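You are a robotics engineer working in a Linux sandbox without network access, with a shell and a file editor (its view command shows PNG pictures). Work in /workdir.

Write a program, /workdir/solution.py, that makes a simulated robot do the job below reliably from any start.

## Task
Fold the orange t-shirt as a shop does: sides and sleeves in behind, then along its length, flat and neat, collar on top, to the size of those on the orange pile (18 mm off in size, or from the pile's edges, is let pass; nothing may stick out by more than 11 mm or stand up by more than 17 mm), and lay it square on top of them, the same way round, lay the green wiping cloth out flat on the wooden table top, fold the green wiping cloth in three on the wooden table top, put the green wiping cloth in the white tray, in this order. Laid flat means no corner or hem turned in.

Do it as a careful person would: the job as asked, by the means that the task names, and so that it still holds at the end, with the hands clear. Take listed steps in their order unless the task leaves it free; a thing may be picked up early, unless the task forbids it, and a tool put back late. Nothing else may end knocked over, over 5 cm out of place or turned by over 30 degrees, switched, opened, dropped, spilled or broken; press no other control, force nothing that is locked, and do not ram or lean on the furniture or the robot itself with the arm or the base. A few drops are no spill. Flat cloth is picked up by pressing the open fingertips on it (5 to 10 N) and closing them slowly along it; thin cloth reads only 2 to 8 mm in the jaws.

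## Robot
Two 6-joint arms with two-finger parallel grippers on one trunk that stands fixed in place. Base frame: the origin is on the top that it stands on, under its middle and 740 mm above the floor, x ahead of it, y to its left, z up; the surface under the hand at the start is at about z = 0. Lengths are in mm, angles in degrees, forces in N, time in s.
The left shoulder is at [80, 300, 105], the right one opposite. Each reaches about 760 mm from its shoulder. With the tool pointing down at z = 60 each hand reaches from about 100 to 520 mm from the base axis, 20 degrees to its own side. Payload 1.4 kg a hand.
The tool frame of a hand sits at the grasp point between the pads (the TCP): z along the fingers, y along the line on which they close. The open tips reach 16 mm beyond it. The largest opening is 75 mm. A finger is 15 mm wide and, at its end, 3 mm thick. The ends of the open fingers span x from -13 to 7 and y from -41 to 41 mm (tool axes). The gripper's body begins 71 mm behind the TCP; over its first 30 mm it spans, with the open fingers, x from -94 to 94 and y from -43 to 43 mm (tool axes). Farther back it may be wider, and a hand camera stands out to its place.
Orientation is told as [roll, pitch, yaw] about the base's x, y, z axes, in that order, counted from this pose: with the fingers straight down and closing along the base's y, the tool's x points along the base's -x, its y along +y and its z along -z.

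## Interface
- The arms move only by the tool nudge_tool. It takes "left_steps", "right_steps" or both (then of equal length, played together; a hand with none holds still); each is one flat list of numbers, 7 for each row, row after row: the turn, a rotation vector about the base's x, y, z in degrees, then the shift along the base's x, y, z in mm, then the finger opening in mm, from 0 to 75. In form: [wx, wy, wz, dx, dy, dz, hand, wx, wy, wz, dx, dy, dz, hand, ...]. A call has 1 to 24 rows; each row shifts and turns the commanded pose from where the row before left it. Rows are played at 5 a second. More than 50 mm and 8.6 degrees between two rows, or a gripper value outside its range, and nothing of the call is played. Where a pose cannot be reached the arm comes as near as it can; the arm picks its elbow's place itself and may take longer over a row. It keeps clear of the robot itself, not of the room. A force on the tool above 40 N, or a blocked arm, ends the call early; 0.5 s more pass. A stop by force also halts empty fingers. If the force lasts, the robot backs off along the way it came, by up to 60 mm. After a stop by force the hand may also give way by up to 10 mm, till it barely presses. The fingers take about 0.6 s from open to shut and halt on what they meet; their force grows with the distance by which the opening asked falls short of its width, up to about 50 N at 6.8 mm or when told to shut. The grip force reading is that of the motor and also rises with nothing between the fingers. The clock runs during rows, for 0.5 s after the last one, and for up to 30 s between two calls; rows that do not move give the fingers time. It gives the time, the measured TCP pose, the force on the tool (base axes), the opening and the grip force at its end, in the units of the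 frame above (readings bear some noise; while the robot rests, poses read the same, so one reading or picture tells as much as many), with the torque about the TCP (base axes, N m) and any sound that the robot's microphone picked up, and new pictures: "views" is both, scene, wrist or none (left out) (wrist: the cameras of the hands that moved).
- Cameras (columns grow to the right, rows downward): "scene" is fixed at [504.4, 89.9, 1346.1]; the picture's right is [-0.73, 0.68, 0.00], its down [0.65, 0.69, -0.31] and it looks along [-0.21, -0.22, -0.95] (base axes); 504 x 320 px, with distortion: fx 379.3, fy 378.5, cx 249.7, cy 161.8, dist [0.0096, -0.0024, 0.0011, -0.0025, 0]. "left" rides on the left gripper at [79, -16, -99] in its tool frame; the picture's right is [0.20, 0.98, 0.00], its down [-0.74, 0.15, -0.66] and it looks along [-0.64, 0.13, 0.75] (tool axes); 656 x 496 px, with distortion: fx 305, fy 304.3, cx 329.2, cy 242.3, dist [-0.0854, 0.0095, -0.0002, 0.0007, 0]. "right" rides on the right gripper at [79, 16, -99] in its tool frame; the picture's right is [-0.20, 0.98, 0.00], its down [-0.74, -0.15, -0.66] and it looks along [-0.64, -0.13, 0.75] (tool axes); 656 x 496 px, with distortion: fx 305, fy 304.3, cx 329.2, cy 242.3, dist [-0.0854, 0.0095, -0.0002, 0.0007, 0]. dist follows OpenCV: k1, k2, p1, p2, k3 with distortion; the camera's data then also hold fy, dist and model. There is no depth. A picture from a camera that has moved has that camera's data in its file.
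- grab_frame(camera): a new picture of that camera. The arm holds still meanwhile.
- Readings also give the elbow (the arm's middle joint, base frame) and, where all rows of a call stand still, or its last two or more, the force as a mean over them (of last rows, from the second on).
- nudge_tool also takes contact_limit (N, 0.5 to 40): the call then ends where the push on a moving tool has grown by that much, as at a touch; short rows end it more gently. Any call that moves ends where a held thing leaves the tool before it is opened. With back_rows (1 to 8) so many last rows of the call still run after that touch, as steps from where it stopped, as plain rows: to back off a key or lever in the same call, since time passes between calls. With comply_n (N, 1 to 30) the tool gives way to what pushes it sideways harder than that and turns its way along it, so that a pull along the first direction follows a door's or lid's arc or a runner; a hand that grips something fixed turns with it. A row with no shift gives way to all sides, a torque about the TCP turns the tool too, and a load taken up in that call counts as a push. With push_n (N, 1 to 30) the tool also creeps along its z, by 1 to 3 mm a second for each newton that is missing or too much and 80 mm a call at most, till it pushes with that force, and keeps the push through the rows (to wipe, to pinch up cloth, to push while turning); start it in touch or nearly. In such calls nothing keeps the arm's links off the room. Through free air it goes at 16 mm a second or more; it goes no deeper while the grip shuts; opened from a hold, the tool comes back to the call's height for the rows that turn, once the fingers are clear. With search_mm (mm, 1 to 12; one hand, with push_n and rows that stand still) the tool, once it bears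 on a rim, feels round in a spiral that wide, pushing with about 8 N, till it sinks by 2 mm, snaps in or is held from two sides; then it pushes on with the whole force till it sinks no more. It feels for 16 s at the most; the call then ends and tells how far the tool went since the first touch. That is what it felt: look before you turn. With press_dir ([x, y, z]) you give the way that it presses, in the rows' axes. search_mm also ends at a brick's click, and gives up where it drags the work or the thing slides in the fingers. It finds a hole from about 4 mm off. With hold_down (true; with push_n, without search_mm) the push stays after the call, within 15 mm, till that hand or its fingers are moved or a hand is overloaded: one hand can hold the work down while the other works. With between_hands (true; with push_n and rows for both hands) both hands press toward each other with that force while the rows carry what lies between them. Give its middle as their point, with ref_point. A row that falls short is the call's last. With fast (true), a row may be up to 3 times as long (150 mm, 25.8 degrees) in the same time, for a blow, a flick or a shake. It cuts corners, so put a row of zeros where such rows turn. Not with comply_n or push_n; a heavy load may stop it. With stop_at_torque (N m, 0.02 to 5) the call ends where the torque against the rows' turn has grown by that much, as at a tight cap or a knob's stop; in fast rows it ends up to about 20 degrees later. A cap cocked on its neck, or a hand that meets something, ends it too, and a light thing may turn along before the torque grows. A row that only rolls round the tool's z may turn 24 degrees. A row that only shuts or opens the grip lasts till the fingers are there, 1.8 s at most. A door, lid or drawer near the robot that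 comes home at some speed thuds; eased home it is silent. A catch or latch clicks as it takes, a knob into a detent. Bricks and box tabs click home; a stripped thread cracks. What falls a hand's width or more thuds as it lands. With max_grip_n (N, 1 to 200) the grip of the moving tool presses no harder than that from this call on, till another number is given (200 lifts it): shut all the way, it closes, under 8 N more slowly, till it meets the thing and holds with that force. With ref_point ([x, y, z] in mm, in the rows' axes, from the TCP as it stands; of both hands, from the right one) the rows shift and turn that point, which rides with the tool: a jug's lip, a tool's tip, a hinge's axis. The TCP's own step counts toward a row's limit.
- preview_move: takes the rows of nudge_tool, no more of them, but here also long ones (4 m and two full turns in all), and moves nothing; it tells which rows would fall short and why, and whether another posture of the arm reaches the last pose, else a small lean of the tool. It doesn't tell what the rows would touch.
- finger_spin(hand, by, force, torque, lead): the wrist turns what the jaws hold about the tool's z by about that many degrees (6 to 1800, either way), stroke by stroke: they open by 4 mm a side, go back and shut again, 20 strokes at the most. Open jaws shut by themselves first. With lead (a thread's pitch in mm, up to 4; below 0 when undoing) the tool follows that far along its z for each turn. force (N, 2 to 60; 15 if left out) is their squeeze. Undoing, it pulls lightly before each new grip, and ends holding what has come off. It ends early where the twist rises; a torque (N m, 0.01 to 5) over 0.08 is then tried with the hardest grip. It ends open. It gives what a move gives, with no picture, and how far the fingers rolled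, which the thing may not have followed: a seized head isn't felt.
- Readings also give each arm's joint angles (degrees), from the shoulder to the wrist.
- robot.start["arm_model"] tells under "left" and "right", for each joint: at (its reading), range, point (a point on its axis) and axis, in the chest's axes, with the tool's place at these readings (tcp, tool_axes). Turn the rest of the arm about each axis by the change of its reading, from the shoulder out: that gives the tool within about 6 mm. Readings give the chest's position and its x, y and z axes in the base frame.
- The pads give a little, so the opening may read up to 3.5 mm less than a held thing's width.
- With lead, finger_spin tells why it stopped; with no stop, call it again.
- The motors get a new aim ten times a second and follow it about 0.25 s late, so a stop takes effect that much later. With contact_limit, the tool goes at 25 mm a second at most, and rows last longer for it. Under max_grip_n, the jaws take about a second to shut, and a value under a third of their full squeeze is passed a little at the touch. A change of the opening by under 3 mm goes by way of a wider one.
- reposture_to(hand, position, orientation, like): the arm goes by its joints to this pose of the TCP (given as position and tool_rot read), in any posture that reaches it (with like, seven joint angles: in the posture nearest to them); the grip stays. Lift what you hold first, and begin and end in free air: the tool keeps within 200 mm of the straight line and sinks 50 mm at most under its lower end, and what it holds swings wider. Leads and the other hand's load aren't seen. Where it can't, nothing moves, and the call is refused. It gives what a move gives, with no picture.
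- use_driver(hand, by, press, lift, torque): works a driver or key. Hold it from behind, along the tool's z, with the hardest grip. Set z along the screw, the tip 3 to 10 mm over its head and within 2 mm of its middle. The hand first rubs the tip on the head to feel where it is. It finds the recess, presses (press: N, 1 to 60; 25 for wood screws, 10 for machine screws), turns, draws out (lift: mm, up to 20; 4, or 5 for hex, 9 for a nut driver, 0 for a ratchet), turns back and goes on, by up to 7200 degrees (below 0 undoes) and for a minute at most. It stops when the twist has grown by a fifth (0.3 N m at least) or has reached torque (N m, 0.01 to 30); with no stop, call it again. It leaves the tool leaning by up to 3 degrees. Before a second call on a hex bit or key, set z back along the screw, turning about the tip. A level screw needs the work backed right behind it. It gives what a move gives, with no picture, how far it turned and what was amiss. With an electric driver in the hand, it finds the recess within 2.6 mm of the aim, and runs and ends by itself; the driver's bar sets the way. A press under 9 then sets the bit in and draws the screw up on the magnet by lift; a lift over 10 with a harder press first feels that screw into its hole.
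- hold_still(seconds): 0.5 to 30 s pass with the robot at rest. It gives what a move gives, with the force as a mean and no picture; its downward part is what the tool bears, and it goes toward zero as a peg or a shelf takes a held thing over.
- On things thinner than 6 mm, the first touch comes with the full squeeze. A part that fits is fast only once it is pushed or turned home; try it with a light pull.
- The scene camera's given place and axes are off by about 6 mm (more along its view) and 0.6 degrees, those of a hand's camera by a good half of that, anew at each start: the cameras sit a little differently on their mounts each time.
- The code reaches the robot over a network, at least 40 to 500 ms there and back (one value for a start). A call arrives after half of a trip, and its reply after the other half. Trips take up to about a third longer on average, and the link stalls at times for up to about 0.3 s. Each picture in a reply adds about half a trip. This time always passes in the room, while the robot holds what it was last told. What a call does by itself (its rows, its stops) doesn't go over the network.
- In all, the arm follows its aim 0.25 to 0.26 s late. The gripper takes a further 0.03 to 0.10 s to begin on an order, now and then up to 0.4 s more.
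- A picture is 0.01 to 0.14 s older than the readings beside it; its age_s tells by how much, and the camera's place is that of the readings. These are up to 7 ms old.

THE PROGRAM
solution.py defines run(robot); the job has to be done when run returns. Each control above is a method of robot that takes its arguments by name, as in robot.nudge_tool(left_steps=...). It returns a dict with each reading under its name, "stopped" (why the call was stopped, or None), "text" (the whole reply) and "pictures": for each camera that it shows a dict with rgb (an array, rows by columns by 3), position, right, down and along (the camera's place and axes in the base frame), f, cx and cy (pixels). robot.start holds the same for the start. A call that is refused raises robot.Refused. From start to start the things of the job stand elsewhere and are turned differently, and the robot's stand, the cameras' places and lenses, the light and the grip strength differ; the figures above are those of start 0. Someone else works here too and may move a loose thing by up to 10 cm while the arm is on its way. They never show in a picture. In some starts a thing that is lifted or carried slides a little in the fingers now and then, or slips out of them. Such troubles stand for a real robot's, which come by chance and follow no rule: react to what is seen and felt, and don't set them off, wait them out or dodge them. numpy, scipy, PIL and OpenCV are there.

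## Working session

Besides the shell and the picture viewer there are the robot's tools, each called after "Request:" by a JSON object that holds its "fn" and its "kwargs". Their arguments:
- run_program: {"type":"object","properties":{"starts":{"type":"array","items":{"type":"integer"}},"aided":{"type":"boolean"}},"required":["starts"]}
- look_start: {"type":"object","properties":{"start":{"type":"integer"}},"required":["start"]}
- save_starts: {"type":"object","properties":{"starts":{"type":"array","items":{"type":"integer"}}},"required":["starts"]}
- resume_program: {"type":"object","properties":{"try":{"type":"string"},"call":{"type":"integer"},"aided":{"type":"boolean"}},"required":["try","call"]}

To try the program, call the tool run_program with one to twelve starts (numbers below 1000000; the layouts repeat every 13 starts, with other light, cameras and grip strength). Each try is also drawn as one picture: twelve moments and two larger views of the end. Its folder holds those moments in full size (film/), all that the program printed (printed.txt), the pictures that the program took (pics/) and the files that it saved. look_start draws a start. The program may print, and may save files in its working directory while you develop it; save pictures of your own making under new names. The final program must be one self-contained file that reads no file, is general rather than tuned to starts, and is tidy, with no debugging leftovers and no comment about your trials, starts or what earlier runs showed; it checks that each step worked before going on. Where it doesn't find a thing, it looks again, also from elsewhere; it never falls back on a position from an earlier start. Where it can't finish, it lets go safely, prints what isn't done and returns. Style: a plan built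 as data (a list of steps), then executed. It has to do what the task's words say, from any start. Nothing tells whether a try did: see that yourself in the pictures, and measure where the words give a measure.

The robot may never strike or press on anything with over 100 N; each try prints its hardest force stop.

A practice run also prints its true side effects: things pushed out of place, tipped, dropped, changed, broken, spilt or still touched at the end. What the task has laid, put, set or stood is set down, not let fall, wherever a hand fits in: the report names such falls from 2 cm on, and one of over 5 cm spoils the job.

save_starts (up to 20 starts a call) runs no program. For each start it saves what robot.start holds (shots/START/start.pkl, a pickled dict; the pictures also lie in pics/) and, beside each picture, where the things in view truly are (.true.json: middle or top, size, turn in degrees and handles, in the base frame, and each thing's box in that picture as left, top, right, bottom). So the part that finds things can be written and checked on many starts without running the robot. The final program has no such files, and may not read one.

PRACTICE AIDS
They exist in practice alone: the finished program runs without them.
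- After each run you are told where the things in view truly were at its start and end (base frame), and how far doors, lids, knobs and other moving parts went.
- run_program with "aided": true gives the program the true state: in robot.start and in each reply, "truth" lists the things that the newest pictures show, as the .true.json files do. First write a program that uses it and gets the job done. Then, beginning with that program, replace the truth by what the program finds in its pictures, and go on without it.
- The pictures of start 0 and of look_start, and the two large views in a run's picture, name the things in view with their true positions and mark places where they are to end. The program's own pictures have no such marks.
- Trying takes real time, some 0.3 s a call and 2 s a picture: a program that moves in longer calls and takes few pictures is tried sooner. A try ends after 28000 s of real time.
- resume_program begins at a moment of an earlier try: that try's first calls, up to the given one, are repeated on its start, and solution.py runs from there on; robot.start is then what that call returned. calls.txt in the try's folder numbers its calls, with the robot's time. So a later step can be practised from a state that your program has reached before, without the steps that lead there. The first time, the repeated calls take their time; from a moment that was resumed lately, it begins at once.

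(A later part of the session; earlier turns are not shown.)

```bash
cd /workdir; cat src/e_hand.py; cat src/h_plan.py; cat src/e14.py
```

```text
# ---------------------------------------------------------------- handling

HOVER = 42.0
HELD = 0.6
HANDED = {"left": 1, "right": -1}
FREE_TABLE = np.array([380.0, -230.0])
G = dict(slide_force=5.0)


class Setback(Exception):
    """A step did not work out; it may be tried again."""


def check(condition, otherwise):
    if not condition:
        raise Setback(otherwise)


def ease(t):
    return (1 - math.cos(math.pi * t)) / 2


def seek(rig, finder, what, parking=PARKED):
    """What `finder` makes of the first view in which it finds the thing."""
    for picture in rig.views(parking):
        found = finder(picture)
        if found is not None:
            return found
        log("not found", what)  #dev
    raise Setback(what + " is not in sight")


def on_edge(xy, normal):
    """Finds the edge that faces `normal` near a point."""
    frame = Frame(xy, normal)

    def locate(points):
        local = frame.local(points)
        near = local[(np.abs(local[:, 1]) < 14) & (np.abs(local[:, 0]) < 30), 0]
        return frame.place(np.median(near), 0) if len(near) >= 5 else None
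    return locate


def by_corner(xy, normal, toward, back):
    """Finds the point of that edge that lies `back` short of the corner in the direction `toward`."""
    def locate(points):
        edge = on_edge(xy - 12 * along(toward), normal)(points)
        if edge is None:
            return None
        end = on_edge(edge - 24 * along(normal) + (back + 12) * along(toward), toward)(points)
        return edge + (12 if end is None else (end - edge) @ along(toward) - back) * along(toward)
    return locate


def at_tip(xy, normal, inset):
    """Finds the point `inset` inside the outermost one toward `normal` near a point."""
    def locate(points):
        near = points[np.linalg.norm(points - xy, axis=1) < 42]
        reach = near @ along(normal)
        return near[reach > reach.max() - 2].mean(axis=0) - inset * along(normal) if len(near) >= 12 else None
    return locate


class Grip:
    """A pinch: the inner finger rests `bite` inside an edge point, and the outer one comes to it from `outside` that point.

    The hand rolls by up to `scoop` so that the outer finger stays on the table while the inner one is `thickness` above it.
    It presses down with `force`, and inward with `lead` against the outer finger's friction. A hold reads `least` or more.
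    """

    def __init__(self, edge, normal, bite, heading, locate=None, outside=8.0, thickness=4.0, scoop=15.0, lean=0,
                 force=6.0, lead=0.0, least=HELD):
        self.edge, self.normal, self.bite, self.heading = np.array(edge), normal, bite, heading
        self.locate, self.outside = locate or on_edge(edge, normal), outside
        self.thickness, self.scoop, self.lean = thickness, scoop, lean
        self.force, self.lead, self.least = force, lead, least
        self.pose = self.shift = None

    @property
    def span(self):
        return min((self.bite + self.outside) / abs(along(self.heading + 90) @ along(self.normal)), 74)

    @property
    def jaws(self):
        """Where the jaws meet, on the map."""
        return self.edge - self.bite * along(self.normal)


def sight(rig, side, colour):
    hand = rig.read(side)
    return Sighting(rig.look(side), colour, hand, *rig.offsets.at(side, hand.tip), 0.6 * rig.contact(side, hand.tip), rig.droop(hand))


def learn(rig, side, sighting):
    """Keeps what a sighting tells of the map, unless it fits badly or is so far off that the thing must have moved."""
    expected, doubt = rig.offsets.at(side, sighting.pivot)
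    log("reg", side, sighting.pivot, "pred", expected, round(doubt), sighting.error, round(sighting.fit, 2))  #dev
    if sighting.fit > 0.6 and np.linalg.norm(sighting.shift - expected) < 3 * doubt:
        rig.offsets.add(side, sighting.pivot[:2] + sighting.shift, sighting.shift)


def carry(rig, paths, **options):
    """Moves hands that hold cloth, and makes sure that they still do."""
    stop = rig.move(paths, **options)
    show(rig, "carry", paths)  #dev
    check(stop is None, stop)
    check(all(rig.read(side).opening > HELD for side in paths), "the cloth slipped from the fingers")


def settle(rig, goals, speed=80.0):
    """Corrects the hands once for what their readings lag behind the goals."""
    lag = {side: np.clip(rig.read(side).tip - goal.tip, -15, 15) * [1, 1, 0] for side, goal in goals.items()}
    if max(np.linalg.norm(v) for v in lag.values()) > 3:
        rig.move({side: [rig.aim[side].shifted(-lag[side])] for side in goals}, speed=speed)
        show(rig, "settled", goals)  #dev


def pinching_tool(rig, side, grip, rolls=range(0, 46, 5)):
    """The steepest axes with which a hand reaches a grip, its outer finger no higher than its inner one, and their margin."""
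    arm, xy = rig.arms[side], rig.offsets.to_arm(side, grip.jaws)
    inward = -np.sign(along(grip.heading + 90) @ along(grip.normal))
    best, most = None, -math.inf
    for lean, roll in sorted(((lean, roll) for lean in range(grip.lean, 46, 3) for roll in rolls), key=lambda tilt: math.hypot(*tilt)):
        tool, shut = (tool_axes(grip.heading, lean, inward * angle) for angle in (roll, max(roll, grip.scoop)))
        room = min(min(margin, 119 - abs(q[5])) for q, margin in (arm.solve(at_height(xy, HOVER + 8), tool), arm.solve(at_height(xy, 5), shut)))
        if room > most:
            room = min(room, rig.headroom(side, Pose(at_height(xy, 0), shut)) - 3)
        if room > most:
            best, most = tool, room
        if most > 5:
            break
    return best, most


def pinch(rig, patch, grips, sure=True):
    """Takes hold of a cloth with one hand or both; a hand that catches too little tries again, deeper and rolled otherwise."""
    for thicker in (3, -5, None):
        close_on(rig, patch, grips, sure)
        grips = {side: grip for side, grip in grips.items() if rig.read(side).opening < (grip.least if thicker else HELD)}
        if not grips:
            return
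        log("MISS", list(grips))  #dev
        let_go(rig, {side: grip.normal for side, grip in grips.items()}, 22, 8)
        for grip in grips.values():
            grip.bite, grip.thickness = grip.bite + 4, max(grip.thickness + (thicker or 0), 0)
    raise Setback("the fingers shut on nothing")


def close_on(rig, patch, grips, sure):
    """Looks at each grip's place from close by, presses and shuts the fingers there, and leaves that pose in the grip."""
    for side, grip in grips.items():
        grip.shift = rig.offsets.at(side, grip.jaws)[0]
    tools = {side: pinching_tool(rig, side, grip)[0] for side, grip in grips.items()}

    def pose(side, share=0.0, height=0.0):
        grip, tool = grips[side], tools[side]
        opening, sign = grip.span * (1 - share), np.sign(tool[:2, 1] @ along(grip.normal))
        roll = min(math.degrees(math.asin(min(grip.thickness / max(opening, 1), 1))), grip.scoop)
        tool = turn(np.cross(UP, sign * tool[:, 1]), max(roll + math.degrees(math.asin(sign * tool[2, 1])), 0)) @ tool
        outer = sign * tool[:, 1]
        xy = grip.jaws - grip.shift + opening * outer[:2]
        return Pose(at_height(xy, rig.contact(side, xy) + height) - outer * opening / 2, tool, opening)

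    def pressed(side, share, effort=1.0):
        grip = grips[side]
        lead = -grip.lead * min(4 * share, 1) * along(grip.normal)
        return rig.pressing(side, pose(side, share).shifted(-lag[side]), effort * grip.force, lead)

    stop = rig.travel({side: pose(side, 0, HOVER) for side in grips})
    show(rig, "above", grips)  #dev
    check(stop is None, stop)
    for side, grip in grips.items():
        sighting = sight(rig, side, patch.colour)
        align(patch, [sighting])
        if sure:
            learn(rig, side, sighting)
        edge = grip.locate(sighting.cast(patch.level)[0])
        log("edge", side, grip.edge, edge, "head", round(grip.heading), "tool", tools[side][:, 2].round(2).tolist(), "normal", round(grip.normal), "fit", round(sighting.fit, 2))  #dev
        check(edge is not None or sighting.fit > 0.6 or not sure, "the cloth is not where it was seen")
        grip.edge, grip.shift = grip.edge if edge is None else edge, sighting.shift
    rig.move({side: [pose(side, 0, 26), pose(side, 0, 14)] for side in grips})
    lag = {side: np.clip(rig.read(side).tip - rig.aim[side].tip, -12, 12) * [1, 1, 0] for side in grips}
    rig.move({side: [pressed(side, 0, 0), pressed(side, 0, 0.8)] for side in grips})
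    show(rig, "press", grips); [wrist(rig, s, "press") for s in grips if SEE]  #dev
    shares = np.linspace(0, 1, math.ceil(min(grip.span for grip in grips.values()) / 6) + 1)[1:]
    rig.move({side: [pressed(side, share) for share in shares] for side in grips}, speed=400)
    show(rig, "shut", grips); [wrist(rig, s, "shut") for s in grips if SEE]  #dev
    for side, grip in grips.items():
        grip.pose = pose(side, 1)
    rig.move({side: [grip.pose.shifted(8 * UP)] for side, grip in grips.items()})
    show(rig, "held", grips)  #dev


def let_go(rig, ways, opening=22.0, slide=30.0):
    """Opens each hand, its lower finger staying put, and draws it away: first level toward the heading given, then up."""
    def path(side):
        start, way = rig.aim[side], at_height(along(ways[side]), 0)
        rise = abs(start.tool[2, 1]) * opening / 2
        return [start.shifted(way + rise * UP, opening), start.shifted(slide * way + (rise + 2) * UP, opening),
                start.shifted((slide + 6) * way + 55 * UP, opening)]

    if rig.move({side: path(side) for side in ways}, grip_speed=60, speed=120):
        rig.move({side: path(side) for side in ways}, grip_speed=60, speed=120)
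    show(rig, "free", ways)  #dev


def put_down(rig):
    """Lowers whatever the hands hold to the free part of the table, lets go, and raises the hands."""
    shut = [side for side in SIDES if rig.aim[side].opening < 5]
    holding = [side for side in shut if rig.read(side).opening > HELD]
    if holding:
        middle = np.mean([rig.aim[side].tip for side in shut], axis=0)
        way = FREE_TABLE - middle[:2] if middle[1] > -60 else np.zeros(2)
        if way.any():
            for shift in (0 * way, way):
                rig.move({side: [rig.tilted(side, rig.aim[side].tip[:2] + shift, 340, rig.aim[side].tool)] for side in shut})
        rig.move({side: [rig.tilted(side, rig.aim[side].tip[:2], 20, rig.aim[side].tool)] for side in holding})
        let_go(rig, {side: 90 * HANDED[side] for side in holding})
    low = [side for side in SIDES if rig.aim[side].tip[2] < 120]
    if low:
        rig.move({side: [rig.tilted(side, rig.aim[side].tip[:2], 125, rig.aim[side].tool, 22)] for side in low})


def slide(rig, side, stations, speed):
    """Presses shut fingertips on a cloth and draws it over the table, through stations of a map point and a heading."""
    spots = [(rig.offsets.to_arm(side, xy), heading) for xy, heading in stations]
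    poses = [rig.tilted(side, xy, rig.contact(side, xy), tool_axes(heading), 0) for xy, heading in spots]
    stop = rig.travel({side: poses[0].shifted(55 * UP)})
    stop = stop or rig.move({side: [poses[0]] + [rig.pressing(side, pose, G["slide_force"]) for pose in poses] + [poses[-1].shifted(55 * UP)]}, speed=speed)
    show(rig, "slid", [side])  #dev
    check(stop is None, stop)


def held_tool(side, heading, spin=0.0, tilt=0.0):
    """A hand on a side edge, turned about the upright by `spin` and leaning outward by `tilt`."""
    return turn(at_height(along(heading), 0), -HANDED[side] * tilt) @ tool_axes(heading + spin)


def pitched(tool, heading, degrees):
    """The axes with the fingertips swung toward a heading."""
    return turn(at_height(along(heading + 90), 0), -degrees) @ tool


class Berth:
    """Where a folded cloth is to lie: on a block at the height `top`. The grippers' bodies keep above the height `rim`."""

    def __init__(self, block, top, rim):
        self.block, self.top, self.rim, self.shifts = block, top, rim, {}

    def pose(self, rig, side, u, v, z, tool):
        """A pose whose place and axes are given in the block's frame."""
        xy, tool = self.block.frame.place(u, v), turn(UP, self.block.frame.heading) @ tool
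        shift = rig.offsets.at(side, xy)[0] + self.shifts.get(side, 0)
        return rig.tilted(side, xy - shift, self.top + z + rig.contact(side, xy), tool, 0)

    def survey(self, rig):
        """The left hand looks at the block from above."""
        stop = rig.travel({"left": self.pose(rig, "left", 0, -35, 135, tool_axes(-90, -18))})
        show(rig, "survey")  #dev
        check(stop is None, stop)
        sighting, before = sight(rig, "left", self.block.colour), self.block.pose
        align(self.block, [sighting])
        log("block", before, self.block.pose, [(t["centre"], t["yaw"]) for t in rig.reply.get("truth", []) if t["name"].startswith(("folded", "white"))])  #dev
        check(sighting.fit > 0.5 and np.linalg.norm((self.block.pose - before)[:2]) < 45, "the place for the cloth is not where it was seen")
        learn(rig, "left", sighting)
        self.shifts["left"] = sighting.shift - rig.offsets.at("left", self.block.pose)[0]


def corner_grip(patch, frame, u, side, toward, back, angle=90, **more):
    """A grip on a folded cloth's side edge, `back` short of its end at u; it closes at `angle` to the way toward that end."""
    sign = HANDED[side]
    edge = frame.place(u - toward * back, sign * side_of(patch, frame, u - toward * 35, sign))
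    normal, outward = frame.heading + sign * (90 + toward * (angle - 90)), frame.heading + 90 * sign
    return Grip(edge, normal, heading=normal - 90 * sign, locate=by_corner(edge, outward, frame.heading + 90 - 90 * toward, back), **more)


def hand_over(rig, grips, frame, length, berth, drag, drop, twist=0.0, pitch=45.0, tension=6.0):
    """Lifts a folded cloth by one end till it hangs, sets its free end on the berth and draws it out from there.

    The right hand turns by `twist` at the last, which keeps its camera off the berth.
    """
    local = {side: frame.local(grip.jaws) + [0, tension * HANDED[side]] for side, grip in grips.items()}
    tools = {side: turn(UP, -frame.heading) @ grip.pose.tool for side, grip in grips.items()}
    end = np.sign(local["left"][0])
    hang = length / 2 + end * np.mean([at[0] for at in local.values()])
    log("jaws", local, "hang", round(hang))  #dev

    def lifted(side, share, z):
        start = grips[side].pose
        xy = start.tip[:2] + [-0.6 * end * hang * share ** 2, tension * HANDED[side]] @ frame.axes
        return rig.tilted(side, xy, z, pitched(start.tool, frame.heading, end * pitch * min(1.5 * share, 1)), 0)

    def laid(side, short, z):
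        late = np.clip((120 - z) / 90, 0, 1) * (end > 0)
        tool = turn(UP, twist * late * (side == "right")) @ pitched(tools[side], 0, end * pitch * (1 - late))
        return berth.pose(rig, side, local[side][0] - end * short, local[side][1], z, tool)

    carry(rig, {side: [lifted(side, share, 15 + share * hang) for share in (0.12, 0.3, 0.5, 0.75, 1)]
                + [lifted(side, 1, berth.rim + hang + 30)] for side in grips}, speed=170)
    snap(rig, "hang"); [wrist(rig, s, "hang") for s in grips if SEE]  #dev
    rig.obstacles[berth.block] = berth.rim
    carry(rig, {side: [laid(side, hang + drag, hang + berth.rim - berth.top + 25)] for side in grips}, speed=200)
    path = [(hang + drag, hang + 8), *np.linspace((hang - 4, hang - 10), (40, drop + 18), 7), (14, drop + 4), (0, drop)]
    carry(rig, {side: [laid(side, short, z) for short, z in path] for side in grips}, speed=130)
    settle(rig, {side: laid(side, 0, drop) for side in grips})
    snap(rig, "laid", z=berth.top); [wrist(rig, s, "laid") for s in grips if SEE]  #dev


# ---------------------------------------------------------------- the plan

class Step(NamedTuple):
    """What is to be reached, how, how to see that it is, and whether the next step can undo it."""

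    aim: str
    act: Callable
    done: Callable
    tries: int = 3
    fragile: bool = False


PLAN = [
    Step("fold the shirt's left side in", partial(fold_side, sign=1, drop=15), partial(side_is_in, sign=1)),
    Step("fold the shirt's right side in", partial(fold_side, sign=-1, drop=22), partial(side_is_in, sign=-1)),
    Step("bring the shirt within reach of both hands", swing_strip, strip_in_reach, 4, True),
    Step("fold the shirt along its length", fold_length, is_halved),
    Step("turn the shirt the same way round as the pile", turn_round, is_turned),
    Step("lay the shirt on the pile", stack, is_stacked),
    Step("lay the green cloth out flat", lay_flat, partial(lies_in_thirds, thirds=3), 12, True),
    Step("fold the green cloth in three", fold_in_three, partial(lies_in_thirds, thirds=1), 4, True),
    Step("put the green cloth in the tray", into_tray, is_in_tray, 4),
]


def holds(step, rig, job):
    try:
        return step.done(rig, job)
    except Setback as trouble:
        log("not done:", step.aim, trouble)  #dev
        return False


def execute(plan, rig, job):
    """Works through the steps, going back to one that has come undone. Gives those that are not done."""
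    index, tries = 0, [0] * len(plan)
    while index < len(plan):
        step = plan[index]
        if holds(step, rig, job):
            index += 1
        elif index and plan[index - 1].fragile and not holds(plan[index - 1], rig, job):
            index -= 1
        elif tries[index] == step.tries:
            break
        else:
            tries[index] += 1
            log("STEP", step.aim, "call", rig.robot.n, "t", rig.reply["clock"])  #dev
            try:
                step.act(rig, job)
            except (Setback, rig.robot.Refused) as trouble:
                print(f"Setback in the step '{step.aim}': {trouble}")
                log("SETBACK", trouble)  #dev
                put_down(rig)
    return plan[index:]


def run(robot):
    rig = Rig(robot)
    left_over = execute(PLAN, rig, Job())
    put_down(rig)
    rig.park()
    print("Not done: " + "; ".join(step.aim for step in left_over) if left_over else "All steps are done.")

def run(robot):
    global SEE
    rig=begin(robot); n=which(robot); job=Job(); BUDGET[0]=1500
    V={0:dict(),1:dict(kinds=('side','diag')),2:dict(twist=-35),4:dict(kinds=('diag','diag')),5:dict(kinds=('side','skew'),twist=-5),7:dict(pitch=30),
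       10:dict(kinds=('side','diag'),scoop=18),12:dict(twist=-35,scoop=38)}
    W={3:{},6:dict(bite=4,inset=15,roll=45,drop=10),8:dict(bite=12,inset=18,speed=400),9:dict(roll=20,drop=18,pitch=25)}
    if n in V:
        if n in (4,12): G['slide_force']=7.5
        plan=vary(PLAN,'stack',**V[n]); log('VARIANT',V[n]); plan[5]=plan[5]._replace(act=seeing(plan[5].act),tries=1)
        left=execute(plan[:6],rig,job); log('LEFT',[s.aim for s in left],'wall',round(time.time()-rig.robot.t0)); put_down(rig)
        if left and not job.stacked: return
    else:
        find_shirt(rig,job,3); dump(rig); SEE=n in (3,6)
    greens(rig,job,PLAN[6:],[W.get(n,{})])
```

```bash
cd /workdir; cat src/f_shirt.py; cat src/dev.py; cat /tmp/g1.py
```

```text
# --------------------------------------------------------------- the shirt

PILE_OUTLINE = ((122, 88), (100, 96), (50, 103), (-10, 107), (-75, 108), (-102, 98), (-120, 84))
PILE_TOP, PACKET_THICKNESS = 41.0, 24.0
STRIP_Z, PACKET_Z = 7.0, 10.0
HALF_WIDTH = 99.0


class Job:
    """What is known so far about the things on the table."""

    def __init__(self):
        self.pile = Block("orange", PILE_OUTLINE, 6.0, 33.0)
        self.shirt_at = self.axis = self.green_at = self.tray = None
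        self.stacked = False


def find_shirt(rig, job, level):
    """The shirt's patch on the table map; the pile is found along with it."""
    pile = job.pile

    def shirt_in(picture):
        eye = picture.position
        above = eye[:2] + (TABLE.points().reshape(-1, 2) - eye[:2]) * (eye[2] - pile.level) / (eye[2] - level)
        clear = pile.pose is None or pile.distance(above, eye, pile.pose).reshape(TABLE.shape) > 5
        found = picture.patches("orange", level, 100000 if job.shirt_at is None else 30000, clear)
        near = [patch for patch in found if job.shirt_at is None or np.linalg.norm(patch.centre - job.shirt_at) < 200]
        return near[0] if near else None

    def pile_in(picture):
        inside = picture.mapped(picture.score["orange"] > 0, pile.level) & (shirt.field > 12)
        before = pile.pose
        if pile.search(inside, picture.mapped(picture.wood, pile.level) & ~inside, np.arange(-42, 43, 3)) < 0.25:
            pile.pose = before
            return None
        align(pile, [Sighting(picture, "orange")])
        return pile

    shirt = seek(rig, shirt_in, "the shirt")
    job.shirt_at = shirt.centre
    rig.obstacles[seek(rig, pile_in, "the pile")] = PILE_TOP
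    return shirt


def find_axis(rig, job, sign):
    """The shirt, and its axis: from its symmetry while it is spread, later from its folded left edge if that has moved."""
    shirt = find_shirt(rig, job, CLOTH_Z)
    axis, misfit = shirt_frame(shirt) if sign > 0 else (job.axis, 0)
    if sign < 0:
        top = axis.local(shirt.outline)[:, 0].min()
        offset, slope = fit_line([(u, side_of(shirt, axis, top + u, 1) - HALF_WIDTH - 4) for u in np.linspace(70, 440, 12)])
        if max(abs(top), abs(offset), abs(offset + 480 * slope)) > 22:
            axis = Frame(axis.place(top, offset), axis.heading + math.degrees(slope))
    if job.axis is None or misfit < 3.5 and (sign < 0 or cuff_of(shirt, axis, sign)):
        job.axis = axis
    return shirt, job.axis


def side_is_in(rig, job, sign):
    shirt, axis = find_axis(rig, job, sign)
    log("side", sign, axis.origin, round(axis.heading, 1), profile(shirt, axis))  #dev
    return (axis.local(shirt.outline)[:, 1] * sign).max() < HALF_WIDTH + 26


def fold_edge(rig, line, sign):
    """Offset and slope of a side fold's edge from its line, outward; None if the arm hides too much of it."""
    picture = rig.look("scene")
    local = line.local(picture.on_level(picture.edge_pixels("orange"), STRIP_Z)) * [1, sign]
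    local = local[(local[:, 0] > 60) & (local[:, 0] < 470) & (np.abs(local[:, 1] - 8) < 38)]
    if len(local) < 18 or np.ptp(local[:, 0]) < 160:
        return None
    offset, slope = fit_line(local)
    return offset + 2, slope


def fold_side(rig, job, sign, drop):
    """Takes a sleeve by its cuff, or else what sticks out most, and lays it over in a low arc, which draws the side along."""
    (shirt, axis), side, short = find_axis(rig, job, sign), "right", 18.0
    cuff, normal = cuff_of(shirt, axis, sign), axis.heading + 90 * sign
    edge = np.mean(cuff, axis=0) if cuff else shirt.outermost(normal)
    if cuff:
        normal = heading_of(cuff[1] - cuff[0]) + 90 * sign
    grip = Grip(edge, normal, 28, wrap(normal + 90, 180), outside=12, thickness=3, scoop=10)
    pinch(rig, shirt, {side: grip})

    line = Frame(axis.place(0, sign * HALF_WIDTH), axis.heading)
    u, v = line.local(grip.jaws)
    start, z = grip.pose.tip[:2], grip.pose.tip[2]
    end, inward = rig.offsets.to_arm(side, line.place(u, -sign * max(sign * v - short, 20))), -sign * line.axes[1]
    heading = wrap(2 * line.heading - grip.heading)

    def pose(xy, height, share=1.0):
        tool = tool_axes(grip.heading + wrap(heading - grip.heading) * share, 0, sign * 25 * min(1, 1.5 * share))
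        return rig.tilted(side, xy, z + height, tool, 0)

    carry(rig, {side: [pose(start + (end - start) * ease(t), 10 + (drop - 3) * t + 0.38 * abs(v) * math.sin(math.pi * t), ease(t))
                       for t in np.linspace(0.1, 1, 10)]})
    for gain in (0.8, 1.0):
        edge = fold_edge(rig, line, sign)
        log("fold edge", edge)  #dev
        if edge is None:
            end = end + inward * short * (gain < 1)
            break
        offset, slope = edge
        end = end + inward * np.clip(2 * gain * (offset + slope * u), -4, 45) - line.axes[0] * np.clip(1.6 * slope * abs(v), -20, 20)
        carry(rig, {side: [pose(end, drop + 7 * (gain < 1))]}, speed=80)
    rig.move({side: [pose(end, drop)]}, speed=80)
    let_go(rig, {side: heading - 90 * sign}, 20, 55)


def find_strip(rig, job):
    """The shirt with both sides in, its length and its width. The job's axis then runs from its collar to its hem."""
    strip = find_shirt(rig, job, STRIP_Z)
    frame, length, width = box_frame(strip, job.axis.heading)
    check(length > 420 and width < 2 * HALF_WIDTH + 45, "the shirt does not lie in a strip")
    job.axis = Frame(frame.place(-length / 2, 0), frame.heading)
    return strip, length, width


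def strip_reach(rig, axis, length, width):
    """How near a strip's shoulder lies to the right arm, and how far its hem from the left one."""
    return (np.linalg.norm(axis.place(42, -width / 2 + 10) - rig.arms["right"].base[:2]),
            np.linalg.norm(axis.place(length - 45, width / 2 - 10) - rig.arms["left"].base[:2]))


def strip_in_reach(rig, job):
    strip, length, width = find_strip(rig, job)
    near, far = strip_reach(rig, job.axis, length, width)
    log("strip", job.axis.origin, round(job.axis.heading, 1), round(length), round(width), "near", round(near), "far", round(far), profile(strip, job.axis))  #dev
    return near > 187 and far < 690


def swing_strip(rig, job):
    """Slides the hem end of the strip to the left, as far as the pile lets it, till both hands reach both of its ends."""
    _, length, width = find_strip(rig, job)
    pivot, pile = job.axis.place(0.15 * length, 0), job.pile
    for heading in np.arange(0, 24.0):
        goal = Frame(pivot - 0.15 * length * along(heading), heading)
        while strip_reach(rig, goal, length, width)[0] < 208:
            goal = Frame(goal.place(3, 0), heading)
        edge = np.array([goal.place(u, width / 2) for u in np.linspace(0, length, 12)])
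        if pile.distance(edge, at_height(pile.pose, 1000), pile.pose).min() < 45 or strip_reach(rig, goal, length, width)[1] < 645:
            break
    start, end = (frame.place(0.75 * length, width / 2 - 25) for frame in (job.axis, goal))
    heading, way = rig.arms["right"].outward((start + end) / 2), end - start + 11 * unit(end - start)
    slide(rig, "right", [(start + way * t, heading + (goal.heading - job.axis.heading) * t) for t in np.linspace(0, 1, 6)], 120)
    job.shirt_at = goal.place(length / 2, 0)


def hem_ahead(rig, side, frame, u, v):
    """How far beyond u a hand's camera sees the hem, by that hand's own readings; None if it does not see it."""
    sighting = sight(rig, side, "orange")
    local = (frame.local(sighting.cast(STRIP_Z)[0] - sighting.shift) - [u, v]) * [1, HANDED[side]]
    near = local[(np.abs(local[:, 0]) < 30) & (local[:, 1] > -70) & (local[:, 1] < 8), 0]
    return float(np.median(near)) if len(near) >= 25 else None


def fold_length(rig, job, spin=75.0, bite=20, beyond=-2.0, thickness=6.0, back=30, wider=4.0, release=(30, 30)):
    """Both hands take the shoulders and lay them on the hem."""
    strip, length, _ = find_strip(rig, job)
    frame, grips = job.axis, {}
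    for side, sign in HANDED.items():
        normal, edge = frame.heading + 90 * sign, frame.place(back, sign * side_of(strip, frame, back + 16, sign))
        grips[side] = Grip(edge, normal, bite, frame.heading, by_corner(edge, normal, frame.heading + 180, back),
                           outside=10, thickness=thickness, force=5.0, lead=2.0 * (side == "left"))
    pinch(rig, strip, grips)
    local = {side: frame.local(grip.jaws) for side, grip in grips.items()}
    middle = (side_of(strip, frame, length - 40, 1) - side_of(strip, frame, length - 40, -1)) / 2
    log("jaws", local, middle)  #dev
    hems = {side: rig.offsets.to_arm(side, frame.place(length, middle / 2 + local[side][1] + sign * wider)) for side, sign in HANDED.items()}

    def pose(side, t):
        start, end = grips[side].pose.tip, hems[side] + (beyond - local[side][0]) * frame.axes[0]
        z = start[2] + 10 + 16 * t + 80 * max(math.sin(math.pi * t), 0) ** 0.7
        lean = 30 * min(1, 4 * t) * (1 if side == "right" else min(1, 2.5 * (1 - t)))
        tool = held_tool(side, frame.heading, HANDED[side] * spin * min(1, 2 * t), lean)
        return rig.tilted(side, start[:2] + (end - start[:2]) * ease(t), z, tool, 0)

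    carry(rig, {side: [pose(side, t) for t in np.linspace(0, 0.74, 11)[1:]] for side in SIDES}, speed=190)
    seen = {side: hem_ahead(rig, side, frame, *frame.local(hems[side])) for side in SIDES}
    log("hem", seen)  #dev
    known = [gap for gap in seen.values() if gap is not None] or [0.0]
    for side, gap in seen.items():
        hems[side] += (np.mean(known) if gap is None else gap) * frame.axes[0]
    carry(rig, {side: [pose(side, t) for t in np.linspace(0.74, 1, 5)[1:]] for side in SIDES}, speed=150)
    settle(rig, {side: pose(side, 1) for side in SIDES})
    let_go(rig, {"left": frame.heading, "right": frame.heading - 45}, *release)
    [wrist(rig, s, "landed") for s in SIDES]  #dev
    job.shirt_at = frame.place(0.75 * length, 0)


def find_packet(rig, job):
    """The shirt folded in half, its middle with the heading from fold to collar, its length and its width."""
    packet = find_shirt(rig, job, PACKET_Z).hull()
    frame, length, width = box_frame(packet, job.axis.heading)
    log("packet", frame.origin, round(frame.heading, 1), round(length), round(width), round(packet.area / length / width, 2))  #dev
    check(abs(length - job.pile.length) < 45 and abs(width - job.pile.width) < 40, "the shirt is not folded to the pile's size")
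    return packet, frame, length, width


def is_halved(rig, job):
    return bool(find_packet(rig, job))


def is_turned(rig, job):
    return abs(wrap(find_packet(rig, job)[1].heading - 190)) < 28


def turn_round(rig, job, inside=28, final=384.0):
    """Presses on the packet's fold and tows it through a half circle, so that its collar end comes to face the robot."""
    (_, frame, length, _), radius = find_packet(rig, job), 170.0
    first = 180 + wrap(frame.heading - 90) + 90
    axle, goal = frame.place(inside + radius - length / 2, 0), np.array([378.0, min(-205.0, job.pile.pose[1] - 340)])
    course = heading_of(goal - axle) % 360
    if first > 240 or np.linalg.norm(goal - axle) < 60:
        course = first
    stations = [(axle, a) for a in np.linspace(first, course, 3)]
    stations += [(axle + (goal - axle) * t, course) for t in np.linspace(0.2, 1, 5)]
    stations += [(goal, a) for a in np.linspace(course, final, 14)[1:]]
    try:
        slide(rig, "right", [(centre + radius * along(a), a - 268) for centre, a in stations], 200)
    finally:
        hand = rig.read("right")
        job.axis = Frame(hand.tip[:2], heading_of(hand.tool[:, 1]) - 10)
        job.shirt_at = job.axis.place(90, 0)


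PINCHES = {"side": (90, 25, 22, 12), "diag": (50, 5, 30, 10), "skew": (125, 42, 27, 17)}


def stack(rig, job, kinds=("side", "side"), thickness=8, scoop=28, lead=2.0, twist=0.0, pitch=45.0, drag=30, drop=14, tension=6,
          release=(30, 25)):
    """Both hands lift the packet by the corners of its fold and draw it out on the pile."""
    packet, frame, length, width = find_packet(rig, job)
    frame, grips = Frame(frame.origin, frame.heading + 180), {}
    berth = Berth(job.pile, PILE_TOP, PILE_TOP + PACKET_THICKNESS / 2)
    berth.survey(rig)
    for side in SIDES:
        angle, back, bite, outside = PINCHES[kinds[side == "right"]]
        grips[side] = corner_grip(packet, frame, length / 2, side, 1, back, angle, bite=bite, outside=outside, thickness=thickness,
                                  scoop=scoop, lead=lead, least=2.5)
    pinch(rig, packet, grips)
    hand_over(rig, grips, frame, length, berth, drag, drop, twist, pitch, tension)
    let_go(rig, {"left": job.pile.frame.heading + 90, "right": job.pile.frame.heading - 120}, *release)
    job.stacked, rig.obstacles[job.pile] = True, PILE_TOP + 40
    inspect_pile(rig, job)  #dev


def is_stacked(rig, job):
    """Whether the shirt was laid on the pile, and nothing orange lies beside that."""
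    if not job.stacked:
        return False
    pile = Block("orange", PILE_OUTLINE, 6.0, PILE_TOP + 0.7 * PACKET_THICKNESS)

    def spread(picture):
        found = [patch for patch in picture.patches("orange", pile.level, 3000) if np.linalg.norm(patch.centre - job.pile.pose[:2]) < 600]
        return max((pile.distance(patch.outline, picture.position, job.pile.pose).max() for patch in found), default=None)

    beyond = seek(rig, spread, "the pile")
    log("beyond the pile", round(beyond))  #dev
    return beyond < 40


# ---- development helpers
import pickle, time, os
from PIL import Image
class Spy:
    def __init__(self, robot):
        self._r=robot; self.start=robot.start; self.Refused=robot.Refused; self.log=[]; self.rig=None; self.t0=time.time(); self.n=0
    def __getattr__(self,name):
        f=getattr(self._r,name)
        def g(**kw):
            if PHASE[0]=='green' and time.time()-self.t0>BUDGET[0]: raise TimeUp()
            t=time.time(); r=f(**kw); self.n+=1
            e={k:v for k,v in r.items() if k not in ('pictures',)}
            e['name']=name; e['kw']=kw; e['wall']=time.time()-t; e['n']=self.n
            e['pictures']={c:{k:v for k,v in p.items() if k!='rgb'} for c,p in r.get('pictures',{}).items()}
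            if self.rig: e['aim']={s:(p.tip.copy(),p.tool.copy(),p.opening) for s,p in self.rig.aim.items()}
            self.log.append(e); pickle.dump(self.log,open('log.pkl','wb'))
            return r
        return g
LOG=open('log.txt','a')
def log(*a): print(*a,file=LOG,flush=True)
def begin(robot):
    np.set_printoptions(precision=1,suppress=True,linewidth=200)
    spy=Spy(robot); rig=Rig(spy); spy.rig=rig
    if robot.start['clock']>0:
        for s in SIDES:
            if robot.start[s+'_gripper_force']>10: rig.aim[s].opening=0.0
    return rig
def show(rig,tag,sides=SIDES):
    out=f"{rig.robot.n:3d} {tag:8s} t={rig.reply['clock']:.1f}"
    for s in sides:
        m=rig.read(s); a=rig.aim[s]
        out+=f" |{s[0]} {m.tip} err{m.tip-a.tip} rot{turn_between(a.tool,m.tool)} F{np.array(rig.reply[s+'_force'])} w{rig.reply[s+'_grip_width']}"
    log(out,rig.reply['stopped'] or '',*[l for l in rig.reply['text'].splitlines() if 'out of reach' in l])
def truth(rig,name='orange t-shirt'):
    for t in rig.reply.get('truth',[]):
        if t['name']==name: return t
TOP=Grid((-50,760),(450,-760)[::-1],1.5)
def snap(rig,tag,cam='scene',z=2):
    return rig.look(cam)
def save_top(rig,c,tag,z=2):
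    Image.fromarray(TOP.draw(c,c.rgb,z,cv2.INTER_CUBIC)).save(f'top_{rig.robot.n:03d}_{tag}.png')

def which(robot):
    import glob
    p=robot.start['pictures']['scene']['position']
    return int(min(CAMS,key=lambda k:np.linalg.norm(np.array(CAMS[k])-p)))
CAMS={0: [504.4, 89.9, 1346.1], 1: [657.8, 113.0, 1298.2], 2: [538.9, 39.7, 1346.7], 3: [221.1, 33.4, 1367.3], 4: [371.0, 203.2, 1333.9], 5: [231.8, 300.6, 1301.3], 6: [-83.5, 68.6, 1317.0], 7: [182.2, 162.7, 1345.7], 8: [295.8, 113.9, 1351.2], 9: [238.7, -38.4, 1376.9], 10: [242.8, -23.6, 1384.8], 11: [586.4, 89.8, 1326.5], 12: [473.3, -31.8, 1370.1], 13: [461.3, 89.8, 1353.7], 14: [414.0, 115.2, 1352.2], 15: [185.5, 184.8, 1338.6], 16: [258.2, -22.1, 1375.0], 17: [376.7, 205.4, 1329.9], 18: [323.6, 127.8, 1357.2], 19: [261.7, 149.4, 1353.6], 20: [201.1, 102.3, 1362.0], 21: [164.5, 70.5, 1359.2], 22: [216.5, 106.3, 1353.1], 23: [347.6, 185.0, 1341.0], 24: [416.5, 158.6, 1342.9], 25: [482.9, 178.9, 1326.6], 26: [125.7, 239.5, 1317.8], 27: [359.0, 260.8, 1313.8], 28: [257.8, 142.1, 1353.8], 29: [18.8, 227.9, 1297.1], 30: [507.2, 139.2, 1332.9], 31: [293.5, 139.6, 1355.1], 32: [393.2, 206.7, 1331.2], 33: [217.7, 83.1, 1367.0], 34: [246.1, 135.0, 1347.4], 35: [255.8, 132.2, 1347.1], 36: [252.5, 170.5, 1347.2], 37: [257.2, -9.7, 1384.2], 38: [331.2, 185.3, 1342.0], 39: [373.1, 159.1, 1347.9]}

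def wrist(rig,side,tag):
    c=rig.look(side); Image.fromarray(c.rgb).save(f'w_{rig.robot.n:03d}_{tag}.png'); return c
def report(rig,c):
    save_top(rig,c,'s',3)
    for name in (['orange t-shirt'] if PHASE[0]=='shirt' else ['green wiping cloth']):
        T=truth(rig,name)
        if T: log('TRUTH',rig.robot.n,rig.reply['clock'],{k:v for k,v in T.items() if k in('centre','top_z','own_corners','neck','lies_open')})
PHASE=['shirt']; SEE=False; BUDGET=[1e9]
class TimeUp(Exception): pass
def inspect_pile(rig,job):
    F=job.pile.frame; [wrist(rig,s,'freed') for s in SIDES]
    rig.park({'right':-40})
    rig.travel({'left':rig.pose('left',F.place(-60,0),230,None,75,lean=30)}); c=wrist(rig,'left','piletop')
    rig.travel({'left':rig.pose('left',F.place(-170,60),100,None,75,lean=30)})
    rig.travel({'left':Pose(at_height(F.place(-130,30),120),tool_axes(-10,55),75)}); wrist(rig,'left','pilenear')
    rig.travel({'right':rig.pose('right',F.place(-40,-200),120,60,75)})
    rig.travel({'right':rig.tilted('right',F.place(-20,-170),30,tool_axes(70,30),75)}); wrist(rig,'right','pileside')
    rig.travel({'right':rig.pose('right',F.place(-60,-250),120,40,75)})
def inspect_tray(rig,job):
    rig.park({'right':-40}); rig.travel({'left':rig.pose('left',job.tray.frame.place(30,0),170,-10,75,lean=20)}); wrist(rig,'left','tray')
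def profile(P,F,us=(40,100,170,250,330,410,465)):
    return [[int(round(side_of(P,F,u,sg))) for u in us] for sg in (1,-1)]
def clearance(p): return (p.tcp+HULL@p.tool.T)[:,2].min()
def dump(rig):
    s='right'; A=rig.pose(s,(420,-250),3,0,60)
    rig.travel({s:A.shifted(30*UP)}); rig.move({s:[rig.pressing(s,A,6),rig.pressing(s,A.shifted(.1*UP,0),6)]},grip_speed=80)
    rig.travel({s:rig.pose(s,(560,-250),380,None,0)}); rig.travel({s:rig.pose(s,(800,-290),230,None,0)}); rig.move({s:[rig.aim[s].shifted(UP,60)]},grip_speed=200)
    rig.travel({s:rig.pose(s,(500,-300),200,None,60)})
def untray(rig,job):
    s='left'; A=rig.pose(s,rig.offsets.to_arm(s,job.tray.frame.place(20,-40)),8,0,60)
    rig.travel({s:A.shifted(60*UP)}); rig.move({s:[rig.pressing(s,A,6),rig.pressing(s,A.shifted(.1*UP,0),6)]},grip_speed=80)
    rig.travel({s:rig.pose(s,A.tip[:2]+[40,0],330,None,0)}); rig.travel({s:rig.pose(s,(330,-200),300,None,0)}); rig.move({s:[rig.pose(s,(330,-200),40,None,0)]})
    let_go(rig,{s:90}); job.tray=None; job.green_at=MAT.origin
def vary(plan,name,**kw):
    return [s._replace(act=partial(s.act,**kw)) if getattr(s.act,'func',s.act).__name__==name else s for s in plan]
def seeing(act):
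    def f(*a,**k):
        global SEE
        SEE=True
        try: return act(*a,**k)
        finally: SEE=False
    f.__name__=getattr(act,'func',act).__name__; return f
def greens(rig,job,plan,variants=({},)):
    PHASE[0]='green'; base=dict(G)
    try:
        for k in range(20):
            G.update(base); G.update(variants[k%len(variants)]); log('ROUND',k,variants[k%len(variants)])
            left=execute(plan,rig,job); log('LEFT',[s.aim for s in left],'wall',round(time.time()-rig.robot.t0)); put_down(rig)
            if os.path.exists('/tmp/mock/log.txt') and os.getcwd()=='/tmp/mock': break
            if job.tray is not None: untray(rig,job)
    except TimeUp: log('TIMEUP')
import pickle,numpy as np
for f in 'a_kin b_cam c_rig d_see e_hand f_shirt'.split(): exec(open(f'/workdir/src/{f}.py').read())
np.set_printoptions(precision=1,suppress=True,linewidth=200)
class R: start=pickle.load(open('/workdir/shots/0/start.pkl','rb'))
rig=Rig(R)
for h,nl in ((18,(209,-199)),(18,(245,-190)),(10,(235,-150)),(10,(260,-150)),(4,(255,-125)),(4,(280,-125)),(-3,(280,-100))):
    F=Frame(nl,h); out=[]
    for ang,lean in ((0,35),(25,35),(45,35),(0,22)):
        P={}
        for side,v in (('left',-12),('right',-235)):
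            sg=HANDED[side]; d=h-sg*ang
            P[side]=rig.tilted(side,F.place(15,v),15,pitched(tool_axes(d-90),d,lean),0)
        g=spatial.distance.cdist(*[rig.skeleton(s,P[s]) for s in SIDES]).min()
        q,m=rig.arms['right'].solve(P['right'].tip,P['right'].tool)
        out.append(f'a{ang} l{lean}: gap{g:.0f} rm{m:.0f} rj6 {q[5]:.0f}')
    b=rig.arms['left'].base
    print(h,nl,' | '.join(out),'fold',F.place(252,-18).round(),round(np.linalg.norm(F.place(252,-18)-b[:2])),'start',F.place(448,-12).round(),round(np.linalg.norm(at_height(F.place(448,-12),385)-b)-20))
```

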